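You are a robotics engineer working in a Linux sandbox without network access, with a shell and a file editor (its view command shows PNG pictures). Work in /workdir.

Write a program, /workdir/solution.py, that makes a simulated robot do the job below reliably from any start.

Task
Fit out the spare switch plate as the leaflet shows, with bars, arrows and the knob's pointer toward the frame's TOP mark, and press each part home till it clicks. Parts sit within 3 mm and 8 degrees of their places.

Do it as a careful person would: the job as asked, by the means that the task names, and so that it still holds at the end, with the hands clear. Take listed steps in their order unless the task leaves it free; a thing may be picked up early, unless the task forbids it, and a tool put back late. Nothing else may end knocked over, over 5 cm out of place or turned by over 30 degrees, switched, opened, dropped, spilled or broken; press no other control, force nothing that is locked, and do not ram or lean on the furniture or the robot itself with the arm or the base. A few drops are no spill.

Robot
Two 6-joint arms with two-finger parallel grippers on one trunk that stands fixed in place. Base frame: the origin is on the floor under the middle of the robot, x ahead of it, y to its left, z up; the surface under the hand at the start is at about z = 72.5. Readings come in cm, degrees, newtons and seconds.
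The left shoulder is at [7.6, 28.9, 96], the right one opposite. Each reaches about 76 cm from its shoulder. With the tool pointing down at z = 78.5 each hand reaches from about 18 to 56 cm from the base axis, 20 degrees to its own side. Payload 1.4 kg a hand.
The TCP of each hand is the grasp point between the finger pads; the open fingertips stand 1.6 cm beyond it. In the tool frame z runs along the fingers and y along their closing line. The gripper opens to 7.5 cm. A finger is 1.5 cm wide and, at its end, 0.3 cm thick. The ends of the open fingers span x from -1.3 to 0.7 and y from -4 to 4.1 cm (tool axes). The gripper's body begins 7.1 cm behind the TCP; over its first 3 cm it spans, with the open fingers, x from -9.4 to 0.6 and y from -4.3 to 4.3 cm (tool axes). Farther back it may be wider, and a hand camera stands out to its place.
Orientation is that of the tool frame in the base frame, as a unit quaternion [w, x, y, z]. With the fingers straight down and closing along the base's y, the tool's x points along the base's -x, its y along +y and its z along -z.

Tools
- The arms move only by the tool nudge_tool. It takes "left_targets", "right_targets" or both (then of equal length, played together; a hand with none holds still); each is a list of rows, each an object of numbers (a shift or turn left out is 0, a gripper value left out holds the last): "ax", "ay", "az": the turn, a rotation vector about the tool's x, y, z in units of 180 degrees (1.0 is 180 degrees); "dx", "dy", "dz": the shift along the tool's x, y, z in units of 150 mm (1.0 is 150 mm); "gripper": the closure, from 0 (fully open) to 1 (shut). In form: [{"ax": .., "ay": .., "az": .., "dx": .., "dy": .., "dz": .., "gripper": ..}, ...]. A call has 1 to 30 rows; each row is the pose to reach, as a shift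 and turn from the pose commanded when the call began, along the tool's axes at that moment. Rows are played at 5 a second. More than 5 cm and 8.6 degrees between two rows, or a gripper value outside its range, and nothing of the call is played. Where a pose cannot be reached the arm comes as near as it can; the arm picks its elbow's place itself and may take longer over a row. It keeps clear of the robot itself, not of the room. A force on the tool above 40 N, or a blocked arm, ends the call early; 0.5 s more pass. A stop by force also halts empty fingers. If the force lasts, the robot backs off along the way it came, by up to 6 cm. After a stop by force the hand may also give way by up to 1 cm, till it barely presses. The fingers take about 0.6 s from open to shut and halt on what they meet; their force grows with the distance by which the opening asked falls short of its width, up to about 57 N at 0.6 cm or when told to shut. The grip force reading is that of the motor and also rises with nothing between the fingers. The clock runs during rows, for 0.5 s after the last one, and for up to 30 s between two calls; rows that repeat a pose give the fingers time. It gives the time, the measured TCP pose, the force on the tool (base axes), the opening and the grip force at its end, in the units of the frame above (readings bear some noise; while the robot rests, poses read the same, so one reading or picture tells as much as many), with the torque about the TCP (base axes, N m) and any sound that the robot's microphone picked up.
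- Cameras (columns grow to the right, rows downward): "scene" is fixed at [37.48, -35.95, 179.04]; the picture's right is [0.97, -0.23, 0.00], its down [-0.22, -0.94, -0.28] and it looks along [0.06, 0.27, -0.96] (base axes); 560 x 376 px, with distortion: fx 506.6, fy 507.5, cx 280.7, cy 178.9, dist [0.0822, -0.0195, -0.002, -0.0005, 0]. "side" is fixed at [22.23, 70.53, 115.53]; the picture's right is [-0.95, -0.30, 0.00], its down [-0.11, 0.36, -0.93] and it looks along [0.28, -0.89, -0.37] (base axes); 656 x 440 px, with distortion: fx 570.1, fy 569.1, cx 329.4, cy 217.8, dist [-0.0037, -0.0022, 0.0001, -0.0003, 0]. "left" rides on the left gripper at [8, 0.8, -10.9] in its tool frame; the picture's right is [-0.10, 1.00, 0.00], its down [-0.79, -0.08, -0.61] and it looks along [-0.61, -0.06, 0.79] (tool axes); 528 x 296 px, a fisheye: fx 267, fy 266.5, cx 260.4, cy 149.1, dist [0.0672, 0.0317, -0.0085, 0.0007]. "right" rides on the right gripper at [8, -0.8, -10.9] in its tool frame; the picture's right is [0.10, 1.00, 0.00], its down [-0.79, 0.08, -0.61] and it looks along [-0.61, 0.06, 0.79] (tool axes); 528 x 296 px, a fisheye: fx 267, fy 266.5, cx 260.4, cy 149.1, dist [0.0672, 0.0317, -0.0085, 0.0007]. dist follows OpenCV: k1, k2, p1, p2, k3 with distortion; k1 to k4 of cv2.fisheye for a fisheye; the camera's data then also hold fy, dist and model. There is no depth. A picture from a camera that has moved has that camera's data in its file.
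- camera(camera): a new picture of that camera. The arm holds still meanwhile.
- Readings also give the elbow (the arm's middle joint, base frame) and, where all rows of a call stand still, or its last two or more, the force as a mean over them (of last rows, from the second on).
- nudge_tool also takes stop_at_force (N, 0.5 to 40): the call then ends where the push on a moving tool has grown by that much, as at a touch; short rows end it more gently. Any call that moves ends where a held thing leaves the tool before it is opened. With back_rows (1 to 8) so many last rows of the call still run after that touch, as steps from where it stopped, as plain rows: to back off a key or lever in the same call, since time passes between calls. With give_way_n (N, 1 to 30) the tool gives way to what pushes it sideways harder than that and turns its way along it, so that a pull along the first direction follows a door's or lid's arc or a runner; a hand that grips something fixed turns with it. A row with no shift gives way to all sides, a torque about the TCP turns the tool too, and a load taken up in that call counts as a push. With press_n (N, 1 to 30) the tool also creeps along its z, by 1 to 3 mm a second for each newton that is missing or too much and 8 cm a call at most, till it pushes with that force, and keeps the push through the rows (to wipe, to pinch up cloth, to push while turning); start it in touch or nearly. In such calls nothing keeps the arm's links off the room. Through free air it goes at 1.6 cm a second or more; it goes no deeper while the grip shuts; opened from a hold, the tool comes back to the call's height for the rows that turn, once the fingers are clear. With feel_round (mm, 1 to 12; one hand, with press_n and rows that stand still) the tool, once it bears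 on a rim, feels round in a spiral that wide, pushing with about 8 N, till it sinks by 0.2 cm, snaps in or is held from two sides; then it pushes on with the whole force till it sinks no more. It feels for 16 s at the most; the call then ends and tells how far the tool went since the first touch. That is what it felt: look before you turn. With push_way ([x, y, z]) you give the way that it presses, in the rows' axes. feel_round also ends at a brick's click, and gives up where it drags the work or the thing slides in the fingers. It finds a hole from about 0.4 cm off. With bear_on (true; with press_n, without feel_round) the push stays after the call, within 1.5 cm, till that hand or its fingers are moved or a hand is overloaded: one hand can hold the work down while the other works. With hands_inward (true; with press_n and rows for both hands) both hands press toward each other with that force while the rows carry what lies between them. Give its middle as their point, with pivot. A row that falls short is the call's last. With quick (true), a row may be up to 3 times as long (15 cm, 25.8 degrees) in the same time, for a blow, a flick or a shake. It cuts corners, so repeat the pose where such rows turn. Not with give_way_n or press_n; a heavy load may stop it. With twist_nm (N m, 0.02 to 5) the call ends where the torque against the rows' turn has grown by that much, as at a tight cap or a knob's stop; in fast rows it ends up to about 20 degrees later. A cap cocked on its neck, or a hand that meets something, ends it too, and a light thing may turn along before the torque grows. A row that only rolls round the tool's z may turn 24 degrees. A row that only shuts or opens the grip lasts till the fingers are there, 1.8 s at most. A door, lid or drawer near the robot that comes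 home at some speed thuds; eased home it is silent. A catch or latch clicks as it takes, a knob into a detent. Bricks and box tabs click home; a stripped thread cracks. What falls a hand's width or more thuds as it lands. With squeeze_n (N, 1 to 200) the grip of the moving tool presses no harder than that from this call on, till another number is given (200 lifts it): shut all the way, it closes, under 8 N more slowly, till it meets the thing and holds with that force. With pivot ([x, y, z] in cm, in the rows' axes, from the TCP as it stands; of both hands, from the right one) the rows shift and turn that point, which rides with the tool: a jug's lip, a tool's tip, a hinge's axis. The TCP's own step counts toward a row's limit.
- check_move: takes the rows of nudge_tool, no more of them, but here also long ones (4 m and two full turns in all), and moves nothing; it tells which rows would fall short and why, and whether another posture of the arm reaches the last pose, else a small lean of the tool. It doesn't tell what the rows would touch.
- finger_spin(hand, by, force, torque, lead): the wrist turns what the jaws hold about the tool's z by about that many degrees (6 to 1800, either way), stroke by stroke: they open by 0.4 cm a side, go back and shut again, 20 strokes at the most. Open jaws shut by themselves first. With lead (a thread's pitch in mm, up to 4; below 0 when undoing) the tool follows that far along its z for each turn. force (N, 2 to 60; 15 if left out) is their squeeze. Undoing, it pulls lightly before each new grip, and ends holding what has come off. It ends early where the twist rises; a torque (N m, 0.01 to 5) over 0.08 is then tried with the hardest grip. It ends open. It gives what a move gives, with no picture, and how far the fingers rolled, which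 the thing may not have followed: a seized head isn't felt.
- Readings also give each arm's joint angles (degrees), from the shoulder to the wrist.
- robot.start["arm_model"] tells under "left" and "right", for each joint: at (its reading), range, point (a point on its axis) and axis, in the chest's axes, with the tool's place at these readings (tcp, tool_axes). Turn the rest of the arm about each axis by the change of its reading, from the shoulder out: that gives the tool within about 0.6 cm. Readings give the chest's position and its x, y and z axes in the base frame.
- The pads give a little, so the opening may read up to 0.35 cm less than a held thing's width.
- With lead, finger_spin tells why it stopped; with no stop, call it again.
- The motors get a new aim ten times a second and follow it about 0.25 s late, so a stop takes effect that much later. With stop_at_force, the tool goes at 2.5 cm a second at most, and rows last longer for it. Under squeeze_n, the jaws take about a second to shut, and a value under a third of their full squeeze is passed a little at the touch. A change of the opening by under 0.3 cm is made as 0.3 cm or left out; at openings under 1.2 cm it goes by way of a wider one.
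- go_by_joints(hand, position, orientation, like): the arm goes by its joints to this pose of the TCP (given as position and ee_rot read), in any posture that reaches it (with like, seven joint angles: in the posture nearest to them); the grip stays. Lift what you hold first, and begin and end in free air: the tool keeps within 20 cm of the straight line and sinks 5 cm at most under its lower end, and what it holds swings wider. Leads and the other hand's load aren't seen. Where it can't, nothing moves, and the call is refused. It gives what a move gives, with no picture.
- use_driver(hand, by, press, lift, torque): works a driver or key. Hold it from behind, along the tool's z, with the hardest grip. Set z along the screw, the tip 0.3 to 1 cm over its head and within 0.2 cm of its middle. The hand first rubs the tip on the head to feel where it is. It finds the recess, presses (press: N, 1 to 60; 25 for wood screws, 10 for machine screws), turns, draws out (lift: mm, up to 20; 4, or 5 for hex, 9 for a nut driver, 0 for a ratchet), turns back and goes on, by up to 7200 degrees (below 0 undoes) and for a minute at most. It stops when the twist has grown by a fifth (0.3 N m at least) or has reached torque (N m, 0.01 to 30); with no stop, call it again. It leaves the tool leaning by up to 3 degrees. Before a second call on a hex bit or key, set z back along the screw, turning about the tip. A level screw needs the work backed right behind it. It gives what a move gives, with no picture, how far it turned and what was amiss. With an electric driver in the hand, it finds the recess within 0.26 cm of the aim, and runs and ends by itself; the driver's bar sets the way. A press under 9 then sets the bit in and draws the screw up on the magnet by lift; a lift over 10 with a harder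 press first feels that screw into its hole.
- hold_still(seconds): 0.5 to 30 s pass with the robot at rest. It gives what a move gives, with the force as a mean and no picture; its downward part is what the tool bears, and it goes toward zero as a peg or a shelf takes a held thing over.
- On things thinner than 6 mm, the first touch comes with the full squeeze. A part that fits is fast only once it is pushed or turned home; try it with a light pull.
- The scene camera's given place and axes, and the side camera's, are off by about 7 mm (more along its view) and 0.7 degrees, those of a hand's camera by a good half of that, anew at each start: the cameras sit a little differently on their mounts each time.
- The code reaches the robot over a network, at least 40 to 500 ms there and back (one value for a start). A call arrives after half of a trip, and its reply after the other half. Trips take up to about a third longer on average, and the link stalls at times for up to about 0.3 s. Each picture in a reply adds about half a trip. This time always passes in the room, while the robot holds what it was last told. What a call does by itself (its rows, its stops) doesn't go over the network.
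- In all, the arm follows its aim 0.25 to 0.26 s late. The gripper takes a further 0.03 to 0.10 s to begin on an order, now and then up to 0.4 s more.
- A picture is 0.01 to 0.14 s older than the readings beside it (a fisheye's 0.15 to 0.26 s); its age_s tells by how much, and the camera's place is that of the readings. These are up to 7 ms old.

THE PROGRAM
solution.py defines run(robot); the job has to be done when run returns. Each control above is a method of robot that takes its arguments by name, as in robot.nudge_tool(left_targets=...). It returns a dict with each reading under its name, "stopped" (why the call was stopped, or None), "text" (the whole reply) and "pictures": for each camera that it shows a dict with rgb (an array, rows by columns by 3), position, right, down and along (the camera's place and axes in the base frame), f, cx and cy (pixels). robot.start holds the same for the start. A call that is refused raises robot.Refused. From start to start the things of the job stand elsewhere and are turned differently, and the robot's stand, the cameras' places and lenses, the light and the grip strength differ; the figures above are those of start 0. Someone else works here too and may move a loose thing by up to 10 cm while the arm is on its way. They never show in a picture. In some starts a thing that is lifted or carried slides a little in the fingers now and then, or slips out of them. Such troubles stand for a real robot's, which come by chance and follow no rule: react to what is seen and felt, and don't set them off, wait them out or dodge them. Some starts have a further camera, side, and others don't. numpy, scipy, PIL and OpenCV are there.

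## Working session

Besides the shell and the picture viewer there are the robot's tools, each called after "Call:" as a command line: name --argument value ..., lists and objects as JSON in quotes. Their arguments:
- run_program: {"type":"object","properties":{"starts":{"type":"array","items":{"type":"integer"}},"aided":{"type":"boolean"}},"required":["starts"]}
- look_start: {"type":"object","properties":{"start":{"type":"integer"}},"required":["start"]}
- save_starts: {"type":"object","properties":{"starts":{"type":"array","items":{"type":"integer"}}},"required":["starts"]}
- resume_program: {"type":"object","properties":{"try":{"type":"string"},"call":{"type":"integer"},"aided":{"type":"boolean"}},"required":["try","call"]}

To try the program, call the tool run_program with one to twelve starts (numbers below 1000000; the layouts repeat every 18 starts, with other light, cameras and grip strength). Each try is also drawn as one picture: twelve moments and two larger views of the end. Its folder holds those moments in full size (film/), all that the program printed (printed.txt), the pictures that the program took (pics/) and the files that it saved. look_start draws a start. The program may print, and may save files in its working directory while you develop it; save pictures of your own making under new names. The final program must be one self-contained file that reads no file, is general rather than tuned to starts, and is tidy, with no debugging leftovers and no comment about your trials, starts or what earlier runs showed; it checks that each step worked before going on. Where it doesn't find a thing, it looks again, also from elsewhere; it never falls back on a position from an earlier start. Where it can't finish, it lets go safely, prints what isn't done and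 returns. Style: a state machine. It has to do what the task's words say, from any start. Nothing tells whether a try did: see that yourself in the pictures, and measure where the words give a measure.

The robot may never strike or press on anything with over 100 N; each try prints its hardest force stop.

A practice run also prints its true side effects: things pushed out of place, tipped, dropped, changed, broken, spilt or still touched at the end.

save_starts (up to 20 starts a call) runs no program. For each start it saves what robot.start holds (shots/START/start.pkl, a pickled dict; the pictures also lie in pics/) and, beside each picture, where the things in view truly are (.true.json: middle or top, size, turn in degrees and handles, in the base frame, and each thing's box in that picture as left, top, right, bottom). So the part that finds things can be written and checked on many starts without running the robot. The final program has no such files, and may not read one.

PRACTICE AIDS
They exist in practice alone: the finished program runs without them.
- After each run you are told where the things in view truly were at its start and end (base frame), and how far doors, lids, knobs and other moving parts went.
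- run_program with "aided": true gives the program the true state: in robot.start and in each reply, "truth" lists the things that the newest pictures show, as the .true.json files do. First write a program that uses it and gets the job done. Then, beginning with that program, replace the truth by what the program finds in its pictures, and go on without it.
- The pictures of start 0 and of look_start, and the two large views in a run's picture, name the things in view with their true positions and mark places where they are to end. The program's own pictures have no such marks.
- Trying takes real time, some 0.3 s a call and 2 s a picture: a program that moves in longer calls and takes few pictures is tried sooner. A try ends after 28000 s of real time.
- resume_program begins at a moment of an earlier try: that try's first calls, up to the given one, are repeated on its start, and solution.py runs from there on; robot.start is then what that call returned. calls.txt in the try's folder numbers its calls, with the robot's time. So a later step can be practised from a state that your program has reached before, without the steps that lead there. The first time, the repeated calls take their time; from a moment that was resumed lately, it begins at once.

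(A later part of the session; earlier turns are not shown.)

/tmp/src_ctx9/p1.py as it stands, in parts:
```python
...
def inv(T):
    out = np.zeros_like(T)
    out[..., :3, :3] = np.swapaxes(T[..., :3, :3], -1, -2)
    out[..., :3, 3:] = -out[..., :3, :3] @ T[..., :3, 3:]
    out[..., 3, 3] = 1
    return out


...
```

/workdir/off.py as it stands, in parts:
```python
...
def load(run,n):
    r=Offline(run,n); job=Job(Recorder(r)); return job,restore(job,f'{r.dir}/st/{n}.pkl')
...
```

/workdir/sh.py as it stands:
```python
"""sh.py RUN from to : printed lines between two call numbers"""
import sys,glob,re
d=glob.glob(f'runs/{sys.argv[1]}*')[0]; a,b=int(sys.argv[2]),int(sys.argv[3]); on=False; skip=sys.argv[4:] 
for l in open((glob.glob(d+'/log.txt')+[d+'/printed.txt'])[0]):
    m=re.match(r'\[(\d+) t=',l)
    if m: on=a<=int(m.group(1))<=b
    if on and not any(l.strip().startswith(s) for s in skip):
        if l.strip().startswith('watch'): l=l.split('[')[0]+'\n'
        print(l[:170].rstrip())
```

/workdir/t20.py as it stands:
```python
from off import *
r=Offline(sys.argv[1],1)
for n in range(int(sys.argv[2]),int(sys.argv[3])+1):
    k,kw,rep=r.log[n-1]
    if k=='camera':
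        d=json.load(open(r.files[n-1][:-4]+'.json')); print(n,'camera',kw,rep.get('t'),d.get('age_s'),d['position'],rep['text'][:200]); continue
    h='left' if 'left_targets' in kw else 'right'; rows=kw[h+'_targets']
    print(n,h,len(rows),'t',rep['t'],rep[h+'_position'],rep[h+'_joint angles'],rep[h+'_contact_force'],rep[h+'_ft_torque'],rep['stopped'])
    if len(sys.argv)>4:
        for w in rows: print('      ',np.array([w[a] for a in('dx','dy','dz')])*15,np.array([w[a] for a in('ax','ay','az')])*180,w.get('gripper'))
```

```bash
cd /workdir; cat tp.py; cat src/p1.py | sed -n 1,221p
```

```text
import glob,sys,pickle,time
for f in sorted(glob.glob('/workdir/src/p*.py')): exec(compile(open(f).read(),f,'exec'))
L=pickle.load(open('layouts.pkl','rb')); rig=Rig()
L[7]['frame']=shift(48,17.7,TABLE)@turn('z',-90); L[9]['frame']=shift(48,7.7,TABLE)@turn('z',-90)
def desc(T): return '%d/%d'%(np.degrees(np.arcsin(-T[2,0])),np.degrees(np.arcsin(T[2,1])))
class R: start=pickle.load(open('shots/0/start.pkl','rb'))
def walk(n,th,verbose=False):
    out=f'{n}({th[n][0,3]:.0f},{th[n][1,3]:.0f})'; c=99
    for k in range(6):
        p=Plan(rig,n,th); g=p.first_grip(th[n])
        if g is None: out+=' NONE!'; break
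        h,TT,G,w=g; sw=apart(TT,th[n]@G)[1]; c=min(c,leeway(rig.joints(h,TT))); D=p.destination(h,G,w)
        if not len(D): out+=' NODEST!'; break
        out+=f' {h[0]}{w:.1f}{"~%d"%sw if sw>1 else ""}[{desc(TT)}>{desc(D[-1]@G)}]'+(f'c{c:.0f}' if k==0 else '')
        if len(D)>1: break
        th[n]=at_rest(SHAPES[n],D[0])
    else: out+=' LOOP!'
    return out,c,k
if __name__=='__main__':
  for i in map(int,sys.argv[1:]):
    th=dict(L[i]); line=[]; t=time.time(); b=Bench(R); b.things=th; moves=0
    for n in LEAFLET:
        out,c,k=walk(n,th); moves+=k+1
        th[n]=seat_of(n,th)
        try: b.fingertips(n)
        except Trouble: out+=' NOPRESS!'
        line+=[out] if '!' in out or '~' in out or c<8 or k>2 else []
    print(i,'frame',th['frame'][:2,3].round(0),round(time.time()-t),'s',moves,'moves',' | '.join(line),flush=True)
"""Fits out the spare switch plate, part by part, in the order of the leaflet.

Every part is a known solid. The scene camera finds it, a hand camera measures it by its edges,
a planner chooses the grips (with set-downs where it has to be stood up, turned or handed over),
and it is steered into its place by sight and pressed till it clicks.
Lengths are in cm, poses are 4 x 4 matrices. A part's own y points to TOP and its z out of its face.
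"""
import collections
import contextlib
import copy
import functools
import itertools
import time

import cv2
import numpy as np
from scipy.optimize import linear_sum_assignment
from scipy.spatial import ConvexHull
from scipy.spatial.transform import Rotation

TABLE = 72.5
UP = np.array([0.0, 0.0, 1.0])

# Colours as logarithms, relative to the table's: the range of brightness and how softly it ends,
# the range of warmth, and greenness as a line in warmth.
MATERIALS = {
    'table': (-1.0, 0.3, 0.3, -0.04, 0.04, 0.0, 0.0),
    'mat': (-1.2, 0.0, 0.3, 0.1, 0.4, 0.27, 0.0),
    'wood': (-1.4, 0.2, 0.3, 0.58, 1.05, 0.0, 0.05),
    'black': (-3.0, -0.35, 0.5, 0.17, 0.4, -0.02, 0.0),
    'hole': (-3.0, -0.8, 0.3, 0.2, 0.7, 0.08, -0.35),
    'grey': (-0.3, 0.8, 0.9, 0.17, 0.4, 0.0, 0.0),
    'white': (0.0, 0.8, 0.45, 0.22, 0.43, 0.0, 0.0),
    'blue': (-1.6, 0.0, 0.3, -1.2, -0.25, -0.08, 0.0),
    'red': (-1.6, 0.2, 0.3, 0.65, 1.9, 0.03, -0.38),
    'yellow': (-1.2, 0.3, 0.3, 0.95, 2.5, -0.1, 0.3),
}


# ---------------------------------------------------------------- poses

def pose(R=np.eye(3), p=(0, 0, 0)):
    T = np.tile(np.eye(4), np.broadcast_shapes(np.shape(R)[:-2], np.shape(p)[:-1]) + (1, 1))
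    T[..., :3, :3], T[..., :3, 3] = R, p
    return T


def shift(x=0.0, y=0.0, z=0.0):
    return pose(p=(x, y, z))


def inv(T):
    out = np.zeros_like(T)
    out[..., :3, :3] = np.swapaxes(T[..., :3, :3], -1, -2)
    out[..., :3, 3:] = -out[..., :3, :3] @ T[..., :3, 3:]
    out[..., 3, 3] = 1
    return out


def xf(T, points):
    return np.asarray(points) @ np.swapaxes(T[..., :3, :3], -1, -2) + T[(..., *[None] * (np.ndim(points) - 1), slice(3), 3)]


def unit(v):
    return v / np.maximum(np.linalg.norm(v, axis=-1, keepdims=True), 1e-12)


def rot(vector):
    return Rotation.from_rotvec(vector).as_matrix()


def rotvec(R):
    return Rotation.from_matrix(R).as_rotvec()


def turn(axis, degrees):
    """Pose that turns about x, y or z; an array of angles gives an array of poses."""
    a = np.radians(degrees)
    i, j = {'x': (1, 2), 'y': (2, 0), 'z': (0, 1)}[axis]
    T = np.tile(np.eye(4), np.shape(a) + (1, 1))
    T[..., i, i] = T[..., j, j] = np.cos(a)
    T[..., j, i] = np.sin(a)
    T[..., i, j] = -np.sin(a)
    return T


def twist(x):
    """Pose of a shift and a rotation vector."""
    return pose(rot(x[..., 3:]), x[..., :3])


def between(A, B):
    """Shift and rotation vector that lead from A to B, in A's axes."""
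    D = inv(A) @ B
    return np.r_[D[:3, 3], rotvec(D[:3, :3])]


def apart(A, B):
    """Distance and angle (degrees) between two poses."""
    d = between(A, B)
    return np.linalg.norm(d[:3]), np.degrees(np.linalg.norm(d[3:]))


def align(a, b):
    """Smallest rotation that takes the direction a to b."""
    axis = np.cross(a, b)
    if np.linalg.norm(axis) < 1e-9:
        return np.eye(3) if np.dot(a, b) > 0 else rot(np.pi * unit(np.cross(a, [1, 0.01, 0])))
    return rot(unit(axis) * np.arctan2(np.linalg.norm(axis), np.dot(a, b)))


def about(point, R):
    """Pose that turns by R about a point."""
    return pose(R, point - R @ point)


def sigmas(*values):
    """Information matrix of three lengths and three angles (degrees)."""
    return np.diag(np.r_[values[:3], np.radians(values[3:])] ** -2.0)


# ---------------------------------------------------------------- shapes

def prism(outline, z0, z1):
    return np.array([[x, y, z] for x, y in outline for z in (z0, z1)], float)


def box(width, length, z0, z1, x=0.0, y=0.0):
    return prism([(x + a * width / 2, y + b * length / 2) for a in (-1, 1) for b in (-1, 1)], z0, z1)


def disc(radius, z0, z1, x=0.0, y=0.0, sides=16):
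    a = np.arange(sides) * 2 * np.pi / sides
    radius *= 2 / (1 + np.cos(np.pi / sides))
    return prism(np.c_[x + radius * np.cos(a), y + radius * np.sin(a)], z0, z1)


def arrow(width, y0, y1, z, x=0.0):
    return prism([(x - width / 2, y0), (x + width / 2, y0), (x, y1)], z, z + 0.003)


def ring(outer, inner, z0, z1):
    (L, W), (l, w) = outer, inner
    return ([box(L, (W - w) / 2, z0, z1, y=s * (W + w) / 4) for s in (1, -1)]
            + [box((L - l) / 2, w, z0, z1, x=s * (L + l) / 4) for s in (1, -1)])


class Shape:
    """Convex solids, each with its material, and points along their edges and on their faces."""

    def __init__(self, solids, marks=(), spacing=0.15, turns=(0,), usual=(0, 0, -1)):
        """turns: angles about z after which the outline is the same. usual: the side on which it mostly lies."""
        self.plain, self.turns, self.usual = len(solids), turns, usual
        self.solids = solids = list(solids) + list(marks)
        self.twins = turn('z', (0,) if marks else turns)
        self.materials = np.array([list(MATERIALS).index(material) for _, material in solids])
        self.corners = np.vstack([corners for corners, _ in solids])
        self.low, self.high = self.corners.min(0), self.corners.max(0)
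        self.centre = (self.low + self.high) / 2
        self.radius = np.linalg.norm(self.corners - self.centre, axis=1).max()
        planes, first, edges, facets = [], [], [], []
        for k, (corners, _) in enumerate(solids):
            hull = ConvexHull(corners)
            normals = hull.equations[:, :3]
            first.append(len(planes))
            planes += list(hull.equations[np.unique(hull.equations.round(4) + 0.0, axis=0, return_index=True)[1]])
            facets += [np.r_[corners[facet].ravel(), normal, k] for facet, normal in zip(hull.simplices, normals)]
            for i, c in itertools.product(range(len(normals)), range(3)):
                j = hull.neighbors[i, c]
                a, b = corners[np.delete(hull.simplices[i], c)]
                length = np.linalg.norm(b - a)
                if j > i and normals[i] @ normals[j] < 0.9999 and length > 0.06:
                    n = max(1, round(length / spacing))
                    edges += [np.r_[a + (b - a) * (t + 0.5) / n, (b - a) / length, normals[i], normals[j], k]
                              for t in range(n)]
        self.planes, self.first, edges = np.array(planes), np.array(first), np.array(edges)
        self.edge, self.along, self.normals = edges[:, :3], edges[:, 3:6], edges[:, 6:12].reshape(-1, 2, 3)
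        self.owner = edges[:, 12].astype(int)
        self.scatter(np.array(facets))

    def scatter(self, facets, count=500):
        """Spreads spots over the bare faces, more densely over the marks."""
        a, b, c = facets[:, :3], facets[:, 3:6], facets[:, 6:9]
        area = np.linalg.norm(np.cross(b - a, c - a), axis=1) * np.where(facets[:, 12] < self.plain, 1, 6)
        n = np.arange(count) + 0.5
        k = np.searchsorted(np.cumsum(area), n / count * area.sum())
        u, v = np.sqrt(n * 0.754878 % 1)[:, None], (n * 0.569840 % 1)[:, None]
        spots = a[k] + u * (b - a)[k] + u * v * (c - b)[k]
        bare = self.depth(spots + 0.002 * facets[k, 9:12]) > 0
        self.spots, self.spot_normals = spots[bare], facets[k[bare], 9:12]
        self.spot_materials = self.materials[facets[k[bare], 12].astype(int)]

    def depth(self, points):
        """About how far each point lies outside the shape."""
        return np.maximum.reduceat(points @ self.planes[:, :3].T + self.planes[:, 3], self.first, axis=1).min(1)

    def cast(self, origin, rays):
        """Distance, solid and face normal that each ray meets first."""
        slope = rays @ self.planes[:, :3].T
        t = -(self.planes[:, :3] @ origin + self.planes[:, 3]) / np.where(np.abs(slope) < 1e-9, 1e-9, slope)
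        entries = np.where(slope <= -1e-9, t, -1e9)
        enter = np.maximum.reduceat(entries, self.first, axis=1)
        leave = np.minimum.reduceat(np.where(slope > -1e-9, t, 1e9), self.first, axis=1)
        enter = np.where((enter < leave) & (enter > 0), enter, 1e9)
        depth = enter.min(1)
        return depth, enter.argmin(1), self.planes[np.abs(entries - depth[:, None]).argmin(1), :3]

    def rests(self):
        """The poses in which the shape can lie on the plane z = 0, the usual one first."""
        planes = ConvexHull(self.corners).equations
        heights = -(planes[:, :3] @ self.centre + planes[:, 3])
        feet = self.centre + planes[:, :3] * heights[:, None]
        stable = (feet @ planes[:, :3].T + planes[:, 3]).max(1) < 1e-6
        downs, poses = [], []
        for plane in sorted(planes[stable], key=lambda plane: -plane[:3] @ self.usual):
            if all(plane[:3] @ down < 0.8 for down in downs):
                R = align(plane[:3], -UP)
                downs += list(self.twins[:, :3, :3] @ plane[:3])
                poses.append(pose(R, np.r_[-(R @ self.centre)[:2], -plane[3]]))
        return np.array(poses)
```

```bash
cd /workdir; nproc; time python3 tp.py 2>&1 | tail -40
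```

```text
2
real	0m0.593s
user	0m0.721s
sys	0m0.033s
```

```bash
cd /workdir; (python3 tp.py 0 1 2 3 4 5 6 7 8 > o1.txt 2>&1 &  python3 tp.py 9 10 11 12 13 14 15 16 17 > o2.txt 2>&1; wait); cat o1.txt o2.txt | cut -c1-420
```

```text
0 frame [48.  8.] 18 s 21 moves cover(63,7) l2.2[7/16>7/10]c6
1 frame [53.  3.] 14 s 18 moves cover(67,-0) r2.2~2[14/-24>14/-17]c8
2 frame [53. 23.] 12 s 17 moves yellow switch(76,21) NONE! | blank(71,8) NONE! | blue rocker(70,-14) r2.1[37/0>30/0]c4 l4.4[0/0>0/0]
3 frame [53.  3.] 14 s 16 moves cover(64,7) l2.2[-7/-7>-7/-1]c6 | red rocker(65,-29) r4.4~22[-29/0>-30/0]c8
4 frame [48.  3.] 15 s 20 moves 
5 frame [48.  8.] 13 s 18 moves 
6 frame [48.  6.] 13 s 18 moves red rocker(59,-25) r4.4~11[22/0>22/0]c7
7 frame [48. 18.] 16 s 19 moves knob(71,4) NONE!
8 frame [48. 18.] 14 s 19 moves blue switch(56,7) l3.6[-14/-3>-14/-4]c6 l4.5[47/0>-37/0] | yellow rocker(60,-5) r2.1[22/0>15/0]c7 l4.4[0/0>0/0]
9 frame [48.  8.] 16 s 16 moves 
10 frame [48.  3.] 14 s 19 moves 
11 frame [48.  8.] 12 s 18 moves regulator(52,26) l4.4[0/0>0/0]c5 | blue switch(69,-12) r4.5~11[41/0>-37/0]c22 l4.5[22/0>22/0]
12 frame [48.  8.] 15 s 18 moves socket(61,-37) r4.5[-15/0>-15/0]c7 l4.5[0/0>0/0]
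13 frame [48. 27.] 14 s 18 moves red switch(68,6) l4.5~14[50/0>34/0]c6 l4.5[47/0>-37/0]
14 frame [48.  8.] 15 s 20 moves yellow switch(61,-10) r3.6[22/-3>14/-4]c8 l4.5[40/0>-37/0] l4.5[0/0>0/0]
15 frame [48. -2.] 10 s 14 moves yellow switch(43,-22) r4.5[33/0>-52/0]c6 | cover(62,-2) r2.2[7/-16>7/-10]c5 | blue rocker(58,-39) r4.4[15/0>14/0]c7 | guard(67,-21) r4.0[29/0>22/0]c5 l0.5[0/0>0/0]
16 frame [48.  3.] 14 s 17 moves 
17 frame [48.  8.] 15 s 21 moves 
```

```bash
cd /workdir; cat > t25.py <<'E'
"""insertion stats: per insert: part, width, tool pitch/tilt, result"""
from off import *
import re
pat=sys.argv[1]; kinds=sys.argv[2:]
for d in sorted(glob.glob(f'/workdir/runs/{pat}*')):
    if not os.path.exists(d+'/log.txt'): continue
    L=open(d+'/log.txt').read().split('\n'); st=[(i,)+m.groups() for i,l in enumerate(L) if (m:=re.match(r'\[(\d+) t=(\d+) cpu=\d+\] (.*) (\w+)$',l))]
    for (i,n,t,name,s),(j,n2,t2,name2,s2) in zip(st,st[1:]):
        if s=='insert' and (not kinds or name.split()[-1] in kinds):
            S=pickle.load(open(f'{d}/st/{n}.pkl','rb')); h=S['held']; T=S['way'][-1]@inv(h[2])
            seen=[l for l in L[i:j] if l.strip().startswith('seen')]
            print(os.path.basename(d),n,name,h[0],'w%.1f'%h[3],'pitch %d tilt %d'%(np.degrees(np.arcsin(-T[2,0])),np.degrees(np.arcsin(T[2,1]))),'->',s2,seen[-1].strip()[5:52] if seen else '')
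E
python3 t25.py 02[89] rocker
```

```text
029_start20 541 blue rocker left w4.3 pitch -1 tilt 1 -> carry [ 1.37  1.05  0.51  1.69 -2.44 -0.81] [-9.2, -1
029_start20 557 blue rocker left w4.3 pitch 0 tilt 1 -> carry [ 0.7   0.16  0.51  1.93 -0.14 -0.23] [5.0, 0.5
029_start20 574 blue rocker left w4.3 pitch 0 tilt 0 -> carry 
029_start20 586 blue rocker left w4.3 pitch -1 tilt 0 -> carry [ 0.87 -0.14  0.41  1.25 -1.67  0.8 ] [7.5, 1.2
029_start20 602 blue rocker left w4.3 pitch -1 tilt 0 -> carry [ 1.04 -0.46  0.46  0.54 -0.98 -0.1 ] [-2.2, -0
029_start20 637 blue rocker left w4.3 pitch -2 tilt 0 -> carry [ 1.21  1.5   0.31  2.2  -2.1  -0.08] [-3.2, 0.
029_start20 653 blue rocker left w4.3 pitch -1 tilt 0 -> carry [ 0.82  0.03  0.53  1.42 -0.9  -0.12] [0.1, 0.7
029_start21 343 blue rocker right w2.0 pitch 38 tilt 0 -> carry [-0.07  1.04  0.33  1.03  1.62  0.05] [1.9, 2.7
029_start21 359 blue rocker right w2.0 pitch 40 tilt 0 -> carry [ 0.94 -0.93  0.35 -0.13 -1.04 -0.01] [3.4, 6.1
029_start21 375 blue rocker right w2.0 pitch 40 tilt 0 -> carry [ 1.01 -0.88  0.2  -0.03 -1.31 -0.29] [-3.5, -1
029_start21 391 blue rocker right w2.0 pitch 40 tilt 0 -> carry [ 1.1  -1.03  0.23 -0.15 -1.48 -0.01] [0.9, 3.3
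029_start21 407 blue rocker right w2.0 pitch 40 tilt 0 -> carry [ 1.06 -0.9   0.45  0.02 -1.23 -0.17] [1.7, 3.4
029_start21 443 blue rocker left w4.3 pitch -5 tilt 1 -> carry [-0.26 -0.95 -2.28 -3.77  2.38 -0.46] [3.1, -0.
029_start21 459 blue rocker left w4.3 pitch -5 tilt 1 -> recover [ 0.03  0.2   0.1  -0.85  1.24  0.12] [-5.8, 2.
029_start21 476 blue rocker left w4.3 pitch -5 tilt 0 -> press [ 0.01  0.13  0.12 -1.15  2.06 -0.18] [7.8, -1.
029_start21 534 yellow rocker right w2.0 pitch 22 tilt 1 -> press [ 0.01  0.05  0.11 -1.11  0.4   1.31] [2.1, 3.9
029_start21 602 red rocker right w4.3 pitch -5 tilt -1 -> press [-0.07 -0.01  0.17  1.17 -0.86 -0.49] [-3.9, -3
029_start23 405 blue rocker left w4.3 pitch 0 tilt 0 -> press [ 0.04  0.13  0.18 -1.18  0.28  0.57] [1.0, -1.
029_start23 447 yellow rocker right w4.3 pitch 29 tilt 0 -> press [-0.03  0.09  0.18 -1.41  1.47  0.45] [7.0, 5.4
029_start23 490 red rocker right w4.3 pitch 23 tilt 0 -> press [-0.22  0.04 -0.01 -2.36 -0.88 -0.75] [-12.1, -
029_start24 416 blue rocker left w4.3 pitch 0 tilt 0 -> press [ 0.04  0.08  0.15 -1.38 -0.23  0.48] [-4.1, 2.
029_start24 456 yellow rocker right w2.0 pitch 13 tilt 0 -> press [0.03 0.13 0.06 0.19 0.87 0.76] [2.4, 3.9, 3.2]
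029_start24 494 red rocker right w4.3 pitch 15 tilt 0 -> press [-0.21  0.    0.03  1.51  0.33 -0.5 ] [-5.2, -4
029_start25 393 blue rocker left w4.3 pitch 1 tilt 1 -> press [ 0.08  0.05  0.1  -1.68  0.38 -0.03] [5.0, 1.1
029_start25 452 yellow rocker left w4.3 pitch 0 tilt 0 -> press [ 0.01  0.08  0.19 -1.26 -0.19  0.56] [-3.5, 2.
029_start25 496 red rocker right w4.3 pitch 22 tilt 1 -> press [-0.16  0.07  0.15 -0.72  1.34 -0.77] [-8.7, -6
```

```bash
cd /workdir; python3 t25.py 02[89] socket regulator switch blank cover guard knob | awk '{ok=($0 ~ /-> press|-> check/); k=$3; if($4=="switch")k="switch"; n[k]++; s[k]+=ok; if(!ok || k=="cover") print} END{for(k in n) print k, s[k], n[k]}'
```

```text
029_start20 374 cover left w2.0 pitch 0 tilt -2 -> press [-0.07  0.03  0.7   4.11  1.34 -0.67] [1.0, -0.
029_start20 445 cover left w2.1 pitch -4 tilt -3 -> press [-0.25  0.07  0.98 -4.78  0.92 -0.39] [-1.8, 1.
029_start21 244 blank right w4.4 pitch -37 tilt 0 -> carry [ 0.16 -0.68  2.67 -1.63 -1.51 -1.69] [-3.9, -3
029_start21 257 blank right w4.4 pitch -37 tilt 1 -> carry [-0.03  0.04  1.75  1.77 -2.06  0.36] [-0.4, -2
029_start21 302 cover left w2.1 pitch -7 tilt -11 -> press [ 0.03 -0.15  1.03 -5.45 -1.13 -0.62] [1.7, -0.
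029_start21 702 knob left w2.3 pitch -4 tilt 0 -> recover [ 0.03  0.03  0.1   0.18  0.43 -0.3 ] [2.3, -1.
029_start21 721 knob left w2.3 pitch -4 tilt 0 -> carry [-0.84 -2.09 -1.87 -4.63  1.67 -0.25] [-4.7, 3.
029_start23 296 blank right w4.4 pitch 52 tilt 0 -> carry [ 0.26 -0.61  2.43 -1.6  -1.85 -0.19] [-7.5, -5
029_start23 344 cover left w2.1 pitch 1 tilt 10 -> press [ 0.19 -0.14  0.69  4.46 -0.46 -0.57] [0.3, -1.
029_start23 549 guard left w0.5 pitch 0 tilt 0 -> carry [-0.04  0.4   0.72  1.3  -0.49  0.13] [-4.6, 0.
029_start24 250 red switch left w4.4 pitch -37 tilt 0 -> carry [ 0.32  0.87  1.98  1.79 -2.65 -0.56] [4.6, 1.3
029_start24 352 cover left w2.1 pitch 1 tilt 10 -> press [ 0.11 -0.16  0.8   4.87 -0.26 -0.45] [-0.4, -0
029_start25 328 cover left w2.1 pitch 0 tilt 2 -> press [ 0.05  0.07  0.55 -3.9  -0.34 -0.39] [4.0, -2.
029_start25 536 guard left w0.5 pitch 0 tilt 0 -> carry [-0.22  0.6   0.72  1.33 -0.43  1.12] [-6.3, 2.
029_start37 244 red switch right w4.4 pitch -36 tilt -1 -> carry [ 0.56  0.21  1.87 -0.25 -0.84  0.26] [-4.4, -0
guard 4 6
switch 18 20
socket 6 6
regulator 6 6
knob 3 5
blank 6 9
cover 6 6
```

```bash
cd /workdir; python3 sh.py 029_start21 432 480 recheck settle | cut -c1-220; python3 t20.py 029_start21 446 470
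```

```text
[433 t=946 cpu=81] blue rocker carry
    held [0.96, 0.95] [-0.11 -0.05 -0.02  0.29  3.35  0.3 ] 4.32
    held [0.67, 0.67] [ 0.04  0.01 -0.    0.23 -1.06 -0.21] 4.32
[437 t=955 cpu=82] blue rocker gauge
    bearing [0.87] 165
    watch True 0.87 134
    bearing [0.93] 249
    watch True 0.81 134
    bearing [0.9] 228
    watch True 0.77 124
    seen [-0.34 -0.23  0.52  0.97  0.42  0.29] [10.1, -2.5, 2.3]
[443 t=969 cpu=82] blue rocker insert
    bearing [0.77, 0.8] 190
    watch True 0.9 126
    bearing [0.76, 0.77, 0.77, 0.76] 214
    watch True 0.92 135
    hover [-0.11  0.11  0.13  0.11 -0.04  0.07]
    on [-0.38 -0.26  0.36  4.99 -9.12  0.45] [1.0, 0.3, 2.4]
    bearing [0.19, 0.22, 0.33, 0.42] 308
    watch False 0.0 0
    seen [-0.26 -0.95 -2.28 -3.77  2.38 -0.46] [3.1, -0.7, -1.3]
[450 t=984 cpu=85] blue rocker carry
    held [0.54, 0.54] [-0.01  0.   -0.01 -0.05 -0.17 -0.07] 4.32
    held [0.83, 0.82] [ 0.   -0.   -0.02 -0.16  0.6  -0.05] 4.32
[453 t=988 cpu=86] blue rocker gauge
    bearing [0.17, 0.21, 0.49, 0.75] 262
    watch True 0.92 138
    bearing [0.36, 0.78, 0.9] 224
    watch True 0.91 137
    bearing [0.9] 266
    watch True 0.78 135
    seen [-0.14 -0.    0.39  1.64 -0.58 -0.5 ] [0.0, 0.5, 2.3]
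[459 t=1004 cpu=88] blue rocker insert
    bearing [0.79] 191
    watch True 0.91 130
    bearing [0.85] 176
    watch True 0.91 136
    hover [-0.11  0.07 -0.05 -0.11  0.27 -0.22]
    on [-0.42 -0.37  0.43  4.96 -8.96  0.16] [2.1, -0.1, 2.9]
    bearing [0.16, 0.26, 0.89] 355
    watch True 0.73 109
    seen [ 0.03  0.2   0.1  -0.85  1.24  0.12] [-5.8, 2.9, 0.6]
blue rocker: the left arm fell short
[466 t=1018 cpu=89] blue rocker recover
[467 t=1020 cpu=89] blue rocker carry
    held [0.66, 0.65] [ 0.01 -0.    0.   -0.26 -0.67 -0.17] 4.32
    held [0.75, 0.75] [-0.01 -0.01 -0.01 -0.31  1.1   0.2 ] 4.32
[470 t=1023 cpu=90] blue rocker gauge
    bearing [0.28, 0.13, 0.5, 0.81] 243
    watch True 0.89 139
    bearing [0.5, 0.92] 289
    watch True 0.79 139
    bearing [0.9] 256
    watch True 0.77 138
    seen [-0.05  0.23  0.44  1.73 -0.69  0.17] [-10.1, 4.0, 3.1]
[476 t=1037 cpu=91] blue rocker insert
    bearing [0.83] 181
    watch True 0.91 139
    bearing [0.87] 176
    watch True 0.89 139
    hover [-0.03  0.17  0.13  0.13  0.12  0.16]
    on [-0.34 -0.24  0.45  5.25 -9.06  0.47] [-1.7, 1.1, 1.0]
    bearing [0.4, 0.9] 319
    watch True 0.79 135
    seen [ 0.01  0.13  0.12 -1.15  2.06 -0.18] [7.8, -1.9, 2.1]
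446 camera {'camera': 'left'} None 0.188 [51.86, 1.89, 93.35] taken
447 left 7 t 977.8 [52.67, 7.19, 79.1] [17.8, 58.2, 0.0, 64.3, 53.2, 78.3, 108.2] [1.0, 0.3, 2.4] [0.03, 0.02, 0.0] None
448 left 14 t 981.5 [52.38, 6.65, 76.89] [21.0, 79.8, 0.0, 24.1, 83.4, 86.4, 109.9] [3.1, -0.7, -1.3] [0.06, 0.03, -0.09] None
449 camera {'camera': 'left'} None 0.177 [53.72, -1.33, 88.68] taken
450 left 3 t 984.5 [52.94, 6.52, 79.6] [20.9, 77.1, 0.0, 23.2, 84.9, 86.3, 110.4] [7.8, -2.4, -0.9] [-0.02, 0.05, 0.03] None
451 camera {'camera': 'left'} None 0.187 [53.49, -1.12, 91.13] taken
452 left 8 t 988.0 [53.02, 6.74, 84.05] [18.1, 53.3, 0.0, 62.4, 57.5, 78.2, 108.2] [-6.4, 1.3, 0.0] [0.04, -0.07, 0.01] None
453 camera {'camera': 'left'} None 0.178 [51.34, 1.64, 95.57] taken
454 camera {'camera': 'left'} None 0.184 [51.35, 1.66, 95.52] taken
455 left 19 t 995.4 [55.27, 5.86, 83.68] [20.7, 65.4, 0.0, 37.8, 72.3, 86.4, 110.3] [5.6, -1.7, -0.2] [0.02, 0.01, -0.03] None
456 camera {'camera': 'left'} None 0.185 [53.86, -1.07, 95.29] taken
457 left 14 t 1000.4 [53.06, 6.62, 79.46] [20.6, 67.1, 0.0, 43.7, 70.5, 86.0, 109.5] [0.0, 0.5, 2.3] [0.03, 0.01, 0.02] None
458 camera {'camera': 'left'} None 0.18 [52.7, -0.64, 90.93] taken
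459 left 8 t 1003.9 [52.31, 7.03, 80.38] [18.4, 57.3, 0.0, 62.6, 56.7, 79.2, 108.3] [10.9, -4.0, -2.0] [0.11, 0.02, 0.08] None
460 camera {'camera': 'left'} None 0.198 [51.57, 1.39, 92.69] taken
461 left 15 t 1008.7 [52.56, 7.18, 80.63] [17.9, 57.6, 0.0, 61.7, 57.2, 78.6, 108.0] [0.3, -0.1, 0.3] [-0.01, 0.03, 0.03] None
462 camera {'camera': 'left'} None 0.187 [51.86, 1.71, 93.1] taken
463 left 7 t 1011.9 [52.54, 7.16, 79.11] [17.9, 58.1, 0.0, 64.4, 53.3, 78.5, 108.1] [2.1, -0.1, 2.9] [0.03, -0.03, 0.0] None
464 left 14 t 1015.5 [51.67, 6.92, 77.37] [20.9, 76.7, 0.0, 29.5, 82.3, 86.0, 110.0] [-5.8, 2.9, 0.6] [-0.05, 0.02, 0.04] None
465 camera {'camera': 'left'} None 0.187 [53.26, -1.05, 89.54] taken
466 left 2 t 1018.2 [53.59, 6.2, 79.5] [20.7, 73.5, 0.0, 30.8, 78.3, 85.5, 110.2] [-7.3, 2.2, 3.8] [0.02, -0.15, -0.02] None
467 left 4 t 1019.7 [53.32, 6.31, 79.24] [20.7, 73.3, 0.0, 31.8, 78.2, 85.5, 110.2] [-10.1, 3.3, 2.7] [-0.06, -0.1, -0.01] None
468 camera {'camera': 'left'} None 0.168 [53.46, -0.97, 90.7] taken
469 left 7 t 1023.0 [52.13, 7.1, 80.61] [17.7, 57.5, 0.0, 62.4, 57.5, 77.2, 108.1] [-3.5, 0.8, 1.6] [-0.05, -0.16, 0.07] None
470 camera {'camera': 'left'} None 0.177 [50.2, 2.36, 92.02] taken
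```

```bash
cd /workdir; python3 sh.py 029_start21 700 760 recheck settle | cut -c1-220; python3 t20.py 029_start21 705 732
```

```text
[702 t=1546 cpu=135] knob insert
    bearing [0.27, 0.27, 0.29, 0.75] 430
    watch True 0.72 75
    bearing [0.19, 0.27, 0.79] 435
    watch True 0.88 67
    hover [ 1.38  2.85  2.57  6.79 -2.18  0.15]
    on [ 0.32 -0.3   0.85  5.26 -0.28 -0.15] [10.0, -6.2, 0.5]
    bearing [0.21, 0.34, 0.87] 431
    watch True 0.83 65
    seen [ 0.03  0.03  0.1   0.18  0.43 -0.3 ] [2.3, -1.2, 0.9]
knob: the left arm fell short
[711 t=1578 cpu=139] knob recover
[712 t=1580 cpu=139] knob carry
    held [0.66, 0.67] [ 0.01  0.   -0.   -0.17 -0.26 -0.08] 2.32
    held [0.44, 0.49] [-0.01  0.   -0.   -0.47  0.47 -0.06] 2.32
[715 t=1583 cpu=139] knob gauge
    bearing [0.29, 0.29, 0.25, 0.24] 424
    watch False 0.0 0
    bearing [0.22, 0.83] 443
    watch True 0.76 74
    bearing [0.76, 0.8] 382
    watch True 0.83 71
    seen [-0.73 -1.79  0.07 -2.91  1.26 -0.61] [-2.0, 1.9, 2.9]
[721 t=1597 cpu=142] knob insert
    bearing [0.23, 0.28, 0.76, 0.73] 475
    watch True 0.61 70
    bearing [0.18, 0.18, 0.87] 436
    watch True 0.69 67
    hover [ 0.85  1.35  0.96  4.22 -2.12  0.15]
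    on [ 0.28 -0.11  1.19  4.81 -0.54 -0.1 ] [-1.9, 1.2, 1.6]
    bearing [0.11, 0.17, 0.27, 0.22] 459
    watch False 0.0 0
    seen [-0.84 -2.09 -1.87 -4.63  1.67 -0.25] [-4.7, 3.0, 1.4]
[730 t=1629 cpu=146] knob carry
    held [0.33, 0.34] [-0.01  0.    0.01  0.47  0.69  0.47] 2.32
    held [0.5, 0.67] [-0.13 -0.03  0.16  0.95  0.72  1.8 ] 2.32
[734 t=1638 cpu=146] knob set_down
[739 t=1646 cpu=146] knob look
    observe knob [('knob', 0.93, 0.95), ('knob', 0.94, 0.96)]
    around [('frame', 1.0, 33), ('cover', 0.63, 79)]
    camera [-0.    0.01  0.02  0.01  0.05  0.01]
[741 t=1648 cpu=147] knob grasp
    pick right 2.36 [ 32.05  47.42 102.23  25.37  24.4   93.42] [0.06 0.11 0.47] [ 0.19  0.33 -0.92]
    observe knob [('knob', 1.01, 1.0)]
    around [('frame', 0.62, 147), ('cover', 0.44, 272)]
    camera [-0.04 -0.03 -0.15 -0.23  0.11 -0.01]
    gripped [-0.06  0.01 -0.06] 2.28
[749 t=1678 cpu=149] knob carry
    held [1.02, 1.03] [-0.02  0.   -0.03 -0.01 -0.25  0.11] 2.28
    held [0.38, 0.44] [ 0.    0.02  0.   -0.16 -0.26 -0.28] 2.28
[753 t=1687 cpu=150] knob gauge
    bearing [0.9] 643
    watch True 0.8 46
    bearing [0.91] 586
    watch True 0.84 45
    bearing [0.87] 644
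    watch True 0.87 47
    seen [-0.24 -0.15  0.98  0.52  0.33 -0.11] [-4.9, -4.5, 1.9]
[759 t=1700 cpu=151] knob insert
    bearing [0.89] 621
    watch True 0.86 44
    bearing [0.93] 560
    watch True 0.75 52
    hover [-0.12  0.11  0.19  0.37  0.05 -0.09]
    on [-0.1  -0.34  0.86  4.65  0.24 -0.15] [-2.5, -3.2, 1.6]
    bearing [0.93] 657
    watch True 0.67 55
    seen [-0.04  0.04  0.14  1.57 -0.57 -0.8 ] [3.8, 7.5, 3.3]
705 camera {'camera': 'left'} None 0.175 [52.79, -5.4, 95.13] taken
706 left 16 t 1558.4 [52.81, 2.96, 79.63] [25.7, 64.4, 0.0, 48.2, 64.3, 89.8, 115.1] [10.0, -6.2, 0.5] [0.04, 0.0, -0.01] None
707 left 30 t 1565.1 [53.06, 3.3, 79.28] [24.9, 66.0, 0.0, 46.1, 65.4, 88.5, 114.2] [-3.9, 1.0, -0.1] [-0.12, -0.07, -0.03] None
708 left 30 t 1572.0 [53.16, 3.21, 79.1] [24.9, 67.6, 0.0, 43.2, 67.2, 88.4, 114.2] [-7.0, 2.8, -0.1] [-0.05, 0.0, -0.02] None
709 left 13 t 1575.5 [51.66, 3.99, 76.97] [24.5, 78.5, 0.0, 26.3, 81.3, 87.5, 113.7] [2.3, -1.2, 0.9] [-0.01, 0.1, 0.01] None
710 camera {'camera': 'left'} None 0.196 [52.56, -4.32, 89.02] taken
711 left 1 t 1578.2 [53.56, 2.9, 79.12] [24.5, 75.5, 0.0, 27.7, 77.0, 86.9, 113.9] [7.8, -4.1, 3.5] [0.06, -0.09, -0.01] None
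712 left 4 t 1579.8 [53.45, 3.01, 78.97] [24.4, 75.5, 0.0, 28.0, 77.0, 86.9, 113.9] [-2.7, 0.9, 4.4] [-0.02, -0.11, -0.03] None
713 camera {'camera': 'left'} None 0.18 [53.01, -4.36, 90.37] taken
714 left 5 t 1582.7 [54.11, 2.74, 80.38] [24.9, 66.9, 0.0, 42.0, 66.7, 88.4, 115.7] [-2.8, 1.2, -4.0] [-0.15, -0.14, -0.05] None
715 camera {'camera': 'left'} None 0.184 [50.56, -3.56, 90.63] taken
716 camera {'camera': 'left'} None 0.187 [50.35, -3.46, 90.57] taken
717 left 17 t 1589.8 [51.08, 4.11, 79.23] [24.7, 76.2, 0.0, 25.6, 85.0, 87.7, 114.0] [7.9, -3.1, 3.6] [0.01, -0.08, 0.04] None
718 camera {'camera': 'left'} None 0.181 [51.64, -3.93, 90.16] taken
719 left 7 t 1593.5 [51.79, 3.62, 79.01] [24.8, 73.4, 0.0, 31.7, 78.9, 87.7, 113.8] [-2.0, 1.9, 2.9] [-0.04, 0.06, 0.0] None
720 camera {'camera': 'left'} None 0.199 [51.83, -4.17, 90.16] taken
721 left 6 t 1597.0 [53.21, 3.11, 81.25] [25.2, 63.7, 0.0, 46.1, 66.4, 89.3, 114.6] [-1.6, 2.4, 2.4] [-0.1, 0.02, 0.05] None
722 camera {'camera': 'left'} None 0.193 [51.28, -4.1, 91.54] taken
723 left 17 t 1603.4 [53.84, 2.62, 81.78] [26.1, 63.4, 0.0, 45.5, 65.5, 91.3, 115.8] [1.1, -0.7, -0.1] [-0.02, -0.01, 0.01] None
724 camera {'camera': 'left'} None 0.167 [52.01, -5.04, 92.8] taken
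725 left 10 t 1608.0 [52.93, 3.17, 79.57] [25.9, 66.3, 0.0, 44.3, 67.4, 91.1, 115.6] [-1.9, 1.2, 1.6] [0.01, 0.07, -0.02] None
726 left 30 t 1614.8 [53.16, 3.27, 78.98] [25.4, 67.8, 0.0, 42.9, 67.6, 90.1, 115.1] [-3.9, 2.1, 0.7] [-0.09, -0.02, -0.02] None
727 left 30 t 1621.6 [53.22, 3.2, 79.05] [25.3, 69.3, 0.0, 39.7, 69.8, 89.9, 114.8] [9.1, -4.2, -0.3] [-0.07, 0.06, -0.03] None
728 left 13 t 1625.3 [51.13, 4.27, 76.68] [25.0, 80.6, 0.0, 22.3, 84.9, 89.1, 114.5] [-4.7, 3.0, 1.4] [0.03, 0.08, -0.06] None
729 camera {'camera': 'left'} None 0.199 [52.57, -4.72, 88.5] taken
730 left 4 t 1628.8 [52.0, 3.73, 80.22] [25.1, 75.3, 0.0, 24.8, 84.1, 88.9, 115.0] [-7.2, 3.9, 3.0] [-0.03, -0.07, 0.0] None
731 camera {'camera': 'left'} None 0.197 [51.95, -4.18, 90.7] taken
732 left 30 t 1636.7 [35.63, 2.11, 76.16] [50.2, 50.4, 0.0, 84.5, 49.8, 92.9, -68.9] [-1.4, 0.9, 0.8] [0.06, 0.01, 0.03] None
```

```bash
cd /workdir; cat t19.py; python3 t19.py 029_start21 444 446 449 454 456 458 460 462 465 703 705 710 718 722 724; sed -n 1,75p src/p2.py
```

```text
from off import *
run=sys.argv[1]; ns=[int(a) for a in sys.argv[2:]]
job0,_=load(run,32); rig0=job0.bench.rig
for h in SHOULDERS: rig0.x[rig0.FIRST[h]+rig0.LOCAL]=0
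print(rig0.x[:3],rig0.x[3:18],rig0.x[24:39])
for n in ns:
    try: job,b,arm=at(run,n)
    except Exception as e:
        job,b,arm=at(run,35); r=b.robot.r; r.k=n-1
        arm=b.arms[r.log[r.k][1]['camera']]; arm.note(r.log[n-2][2])
    if 'frame' not in b.things: b.things['frame']=job0.bench.things['frame']
    b.rig.x=rig0.x.copy(); b.rig.P=rig0.P.copy()
    L=b.rig.FIRST[arm.hand]+b.rig.LOCAL
    b.rig.P[L,L]+=np.array([.5,.5,.5,1.2,1.2,1.2])**2
    b.rig.postures[arm.hand]=arm.q
    view=b.hand_view(arm); e=view.T; anchors=b.anchors()
    others=[Body(SHAPES[b.held.name],arm.tool@b.held.T,held=True,measured=False)] if b.held else ([Body(SHAPES[job.name],b.things[job.name],measured=False)] if job.name in b.things else [])
    m,T=b.bearing(arm,view,anchors,others); LOG.clear()
    b.refine(arm,view,anchors+others,T)
    print(n,arm.hand,f'{m:.2f}',arm.q,'pitch %.1f'%(arm.q[1:4].sum()-90),'dq',(b.rig.x-rig0.x)[L]+(b.rig.x-rig0.x)[L-15],'tool',(b.rig.tool(arm.hand,arm.q)-rig0.tool(arm.hand,arm.q))[:3,3])
[-0.65 -0.65  0.22] [ 0.3   0.33 -1.38 -2.8  -1.5  -0.46 -1.01 -0.29 -0.15 -0.5  -0.14 -0.02 -0.    0.   -0.  ] [-0.88  0.71 -0.75  3.07 -2.39  1.33  0.83  0.21 -0.06 -0.36 -0.15 -0.55 -0.    0.01  0.  ]
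444 left 0.80 [ -18.19   57.64   62.46   56.99  -11.35 -108.4 ] pitch 87.1 dq [ 0.05 -0.    0.19 -0.12 -0.6   0.42] tool [-0.14 -0.13  0.01]
446 left 0.78 [ -17.72   56.91   62.58   56.64  -11.64 -108.11] pitch 86.1 dq [ 0.17 -0.11  0.26 -0.28 -0.39  0.8 ] tool [-0.07 -0.03  0.06]
449 left 0.52 [ -21.01   79.8    24.08   83.44   -3.6  -109.88] pitch 97.3 dq [ 0.6  -2.51 -1.38 -5.36 -2.17 -0.75] tool [ 3.74 -1.08  3.24]
454 left 0.75 [ -18.1    53.34   62.34   57.52  -11.82 -108.15] pitch 83.2 dq [ 0.16  1.46  2.36  3.2  -0.77  0.69] tool [-2.63  0.72 -2.6 ]
456 left 0.91 [ -20.71   65.38   37.86   72.21   -3.58 -110.28] pitch 85.5 dq [-0.15  0.11  0.09  0.14  0.27 -0.01] tool [-0.12 -0.01 -0.19]
458 left 0.88 [ -20.65   67.11   43.66   70.56   -3.94 -109.55] pitch 91.3 dq [ 0.03  0.08  0.05 -0.19  0.01  0.34] tool [-0.03 -0.03 -0.08]
460 left 0.83 [ -18.36   57.4    62.49   56.78  -10.78 -108.35] pitch 86.7 dq [-0.05  0.05  0.08  0.01 -0.43  0.38] tool [-0.15 -0.14 -0.02]
462 left 0.84 [ -17.91   57.58   61.76   57.2   -11.43 -108.01] pitch 86.5 dq [ 0.14 -0.03  0.05 -0.11 -0.32  0.54] tool [-0.    0.01  0.06]
465 left 0.94 [ -20.85   76.61   29.61   82.21   -4.1  -109.98] pitch 98.4 dq [ 0.2  -1.75 -0.8  -2.02 -0.17  0.15] tool [ 1.65 -0.49  1.93]
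703 left 0.75 [ -25.1    63.82   44.35   67.49   -1.14 -113.93] pitch 85.7 dq [ 0.72  1.32  1.97  3.89 -1.66  1.27] tool [-2.58  1.29 -2.3 ]
705 left 0.82 [ -25.8    64.06   40.23   66.82    0.39 -115.28] pitch 81.1 dq [-0.14  0.04  0.03  0.01 -0.1   0.66] tool [-0.13 -0.11 -0.06]
710 left 0.88 [ -24.49   78.65   25.85   81.59   -2.46 -113.71] pitch 96.1 dq [-0.2  -1.95 -0.69 -2.04 -0.08 -0.03] tool [ 1.52 -0.9   2.14]
718 left 0.82 [ -24.7    76.27   25.54   85.07   -2.31 -113.99] pitch 96.9 dq [ 0.34  0.43 -0.6   1.12 -0.53  0.82] tool [-0.49  0.19 -0.02]
722 left 0.77 [ -25.24   63.73   46.     66.48   -0.66 -114.53] pitch 86.2 dq [ 0.23  1.3   1.12  3.1  -0.39  0.28] tool [-1.94  0.94 -1.92]
724 left 0.88 [ -26.03   63.39   45.46   65.51    1.21 -115.81] pitch 84.4 dq [-0.02  0.05  0.07 -0.1  -0.04  0.22] tool [-0.05 -0.04 -0.07]


# ---------------------------------------------------------------- pictures and edges

class View:
    """A picture with its lens. T is the camera's pose, prior what is known of it; hidden marks what the robot covers."""

    def __init__(self, picture):
        self.image = np.asarray(picture['rgb'], np.float32)
        self.size = np.array(self.image.shape[1::-1])
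        self.focal = np.array([picture['f'], picture.get('fy', picture['f'])])
        self.middle = np.array([picture['cx'], picture['cy']])
        self.dist = np.array(picture.get('dist', np.zeros(5)), float)
        self.fisheye = picture.get('model') == 'fisheye'
        axes = np.array([picture['right'], picture['down'], picture['along']], float).T
        self.T = pose(Rotation.from_matrix(axes).as_matrix(), picture['position'])
        self.hidden = np.zeros(self.image.shape[:2], np.uint8)
        self.tones = self.odds = self.prior = None

    def project(self, X):
        """Pixels of points given in the camera's axes."""
        k = self.dist
        if self.fisheye:
            r = np.hypot(X[..., 0], X[..., 1]) + 1e-9
            a = np.minimum(np.arctan2(r, X[..., 2]), 1.5)
            b = a * a
            scale = a * (1 + b * (k[0] + b * (k[1] + b * (k[2] + b * k[3])))) / r
            return X[..., :2] * scale[..., None] * self.focal + self.middle
        x, y = np.moveaxis(np.clip(X[..., :2] / np.maximum(X[..., 2:], 1e-3), -1.3, 1.3), -1, 0)
        b = x * x + y * y
        gain = 1 + b * (k[0] + b * (k[1] + b * k[4]))
        bent = [x * gain + 2 * k[2] * x * y + k[3] * (b + 2 * x * x), y * gain + k[2] * (b + 2 * y * y) + 2 * k[3] * x * y]
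        return np.stack(bent, -1) * self.focal + self.middle

    def pixels(self, points):
        return self.project(xf(inv(self.T), points))

    def rays(self, pixels):
        K = np.array([[self.focal[0], 0, self.middle[0]], [0, self.focal[1], self.middle[1]], [0, 0, 1]])
        undistort = cv2.fisheye.undistortPoints if self.fisheye else cv2.undistortPoints
        flat = undistort(np.asarray(pixels, float).reshape(-1, 1, 2), K, self.dist)[:, 0]
        return unit(np.c_[flat, np.ones(len(flat))])

    def on_plane(self, pixels, z):
        rays = self.rays(pixels) @ self.T[:3, :3].T
        return self.T[:3, 3] + rays * ((z - self.T[2, 3]) / np.minimum(rays[:, 2], -0.02))[:, None]

    def shows(self, pixels, border=4):
        inside = ((pixels > border) & (pixels < self.size - 1 - border)).all(-1)
        u, v = np.moveaxis(np.clip(pixels, 0, self.size - 1).round().astype(int), -1, 0)
        return inside & (self.hidden[v, u] == 0)

    def colours(self, pixels):
        grid = np.atleast_3d(pixels).reshape(len(pixels), -1, 2).astype(np.float32)
        return cv2.remap(self.image, grid[..., 0], grid[..., 1], cv2.INTER_CUBIC, borderMode=cv2.BORDER_REPLICATE)

    def table_colour(self):
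        """The colour of the bluest large surface in the work area."""
        pixels = self.pixels(np.mgrid[25:70:60j, -30:30:60j, TABLE:TABLE:1j].reshape(3, -1).T)
        colours = np.maximum(self.colours(pixels[self.shows(pixels)])[:, 0], 0)
        warmth = np.log((colours[:, 0] + 8) / (colours[:, 2] + 8))
        return np.median(colours[np.abs(warmth - np.percentile(warmth, 15)) < 0.08], axis=0)

    def sort_colours(self, table):
        """Gives each pixel its odds, from -1 to 1, of showing each material."""
        self.tones = np.log((cv2.GaussianBlur(self.image, (0, 0), 0.6) + 8) / (table + 8)).astype(np.float32)
        r, g, b = np.moveaxis(self.tones, -1, 0)
        light, warmth, green = (r + g + b) / 3, r - b, g - (r + b) / 2
        grain = 0.04 + 0.04 * np.clip(-light, 0, 2)
        misses = [((light - np.clip(light, dark, bright)) / soft) ** 2 + ((warmth - np.clip(warmth, cold, warm)) / grain) ** 2
                  + ((green - base - slope * warmth) / (grain + 0.03 * np.abs(warmth))) ** 2
                  for dark, bright, soft, cold, warm, base, slope in MATERIALS.values()]
        self.odds = (2 * np.exp(-0.5 * np.array(misses)) - 1) * (self.hidden == 0)
        self.odds[:, [0, -1]] = self.odds[:, :, [0, -1]] = 0
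```

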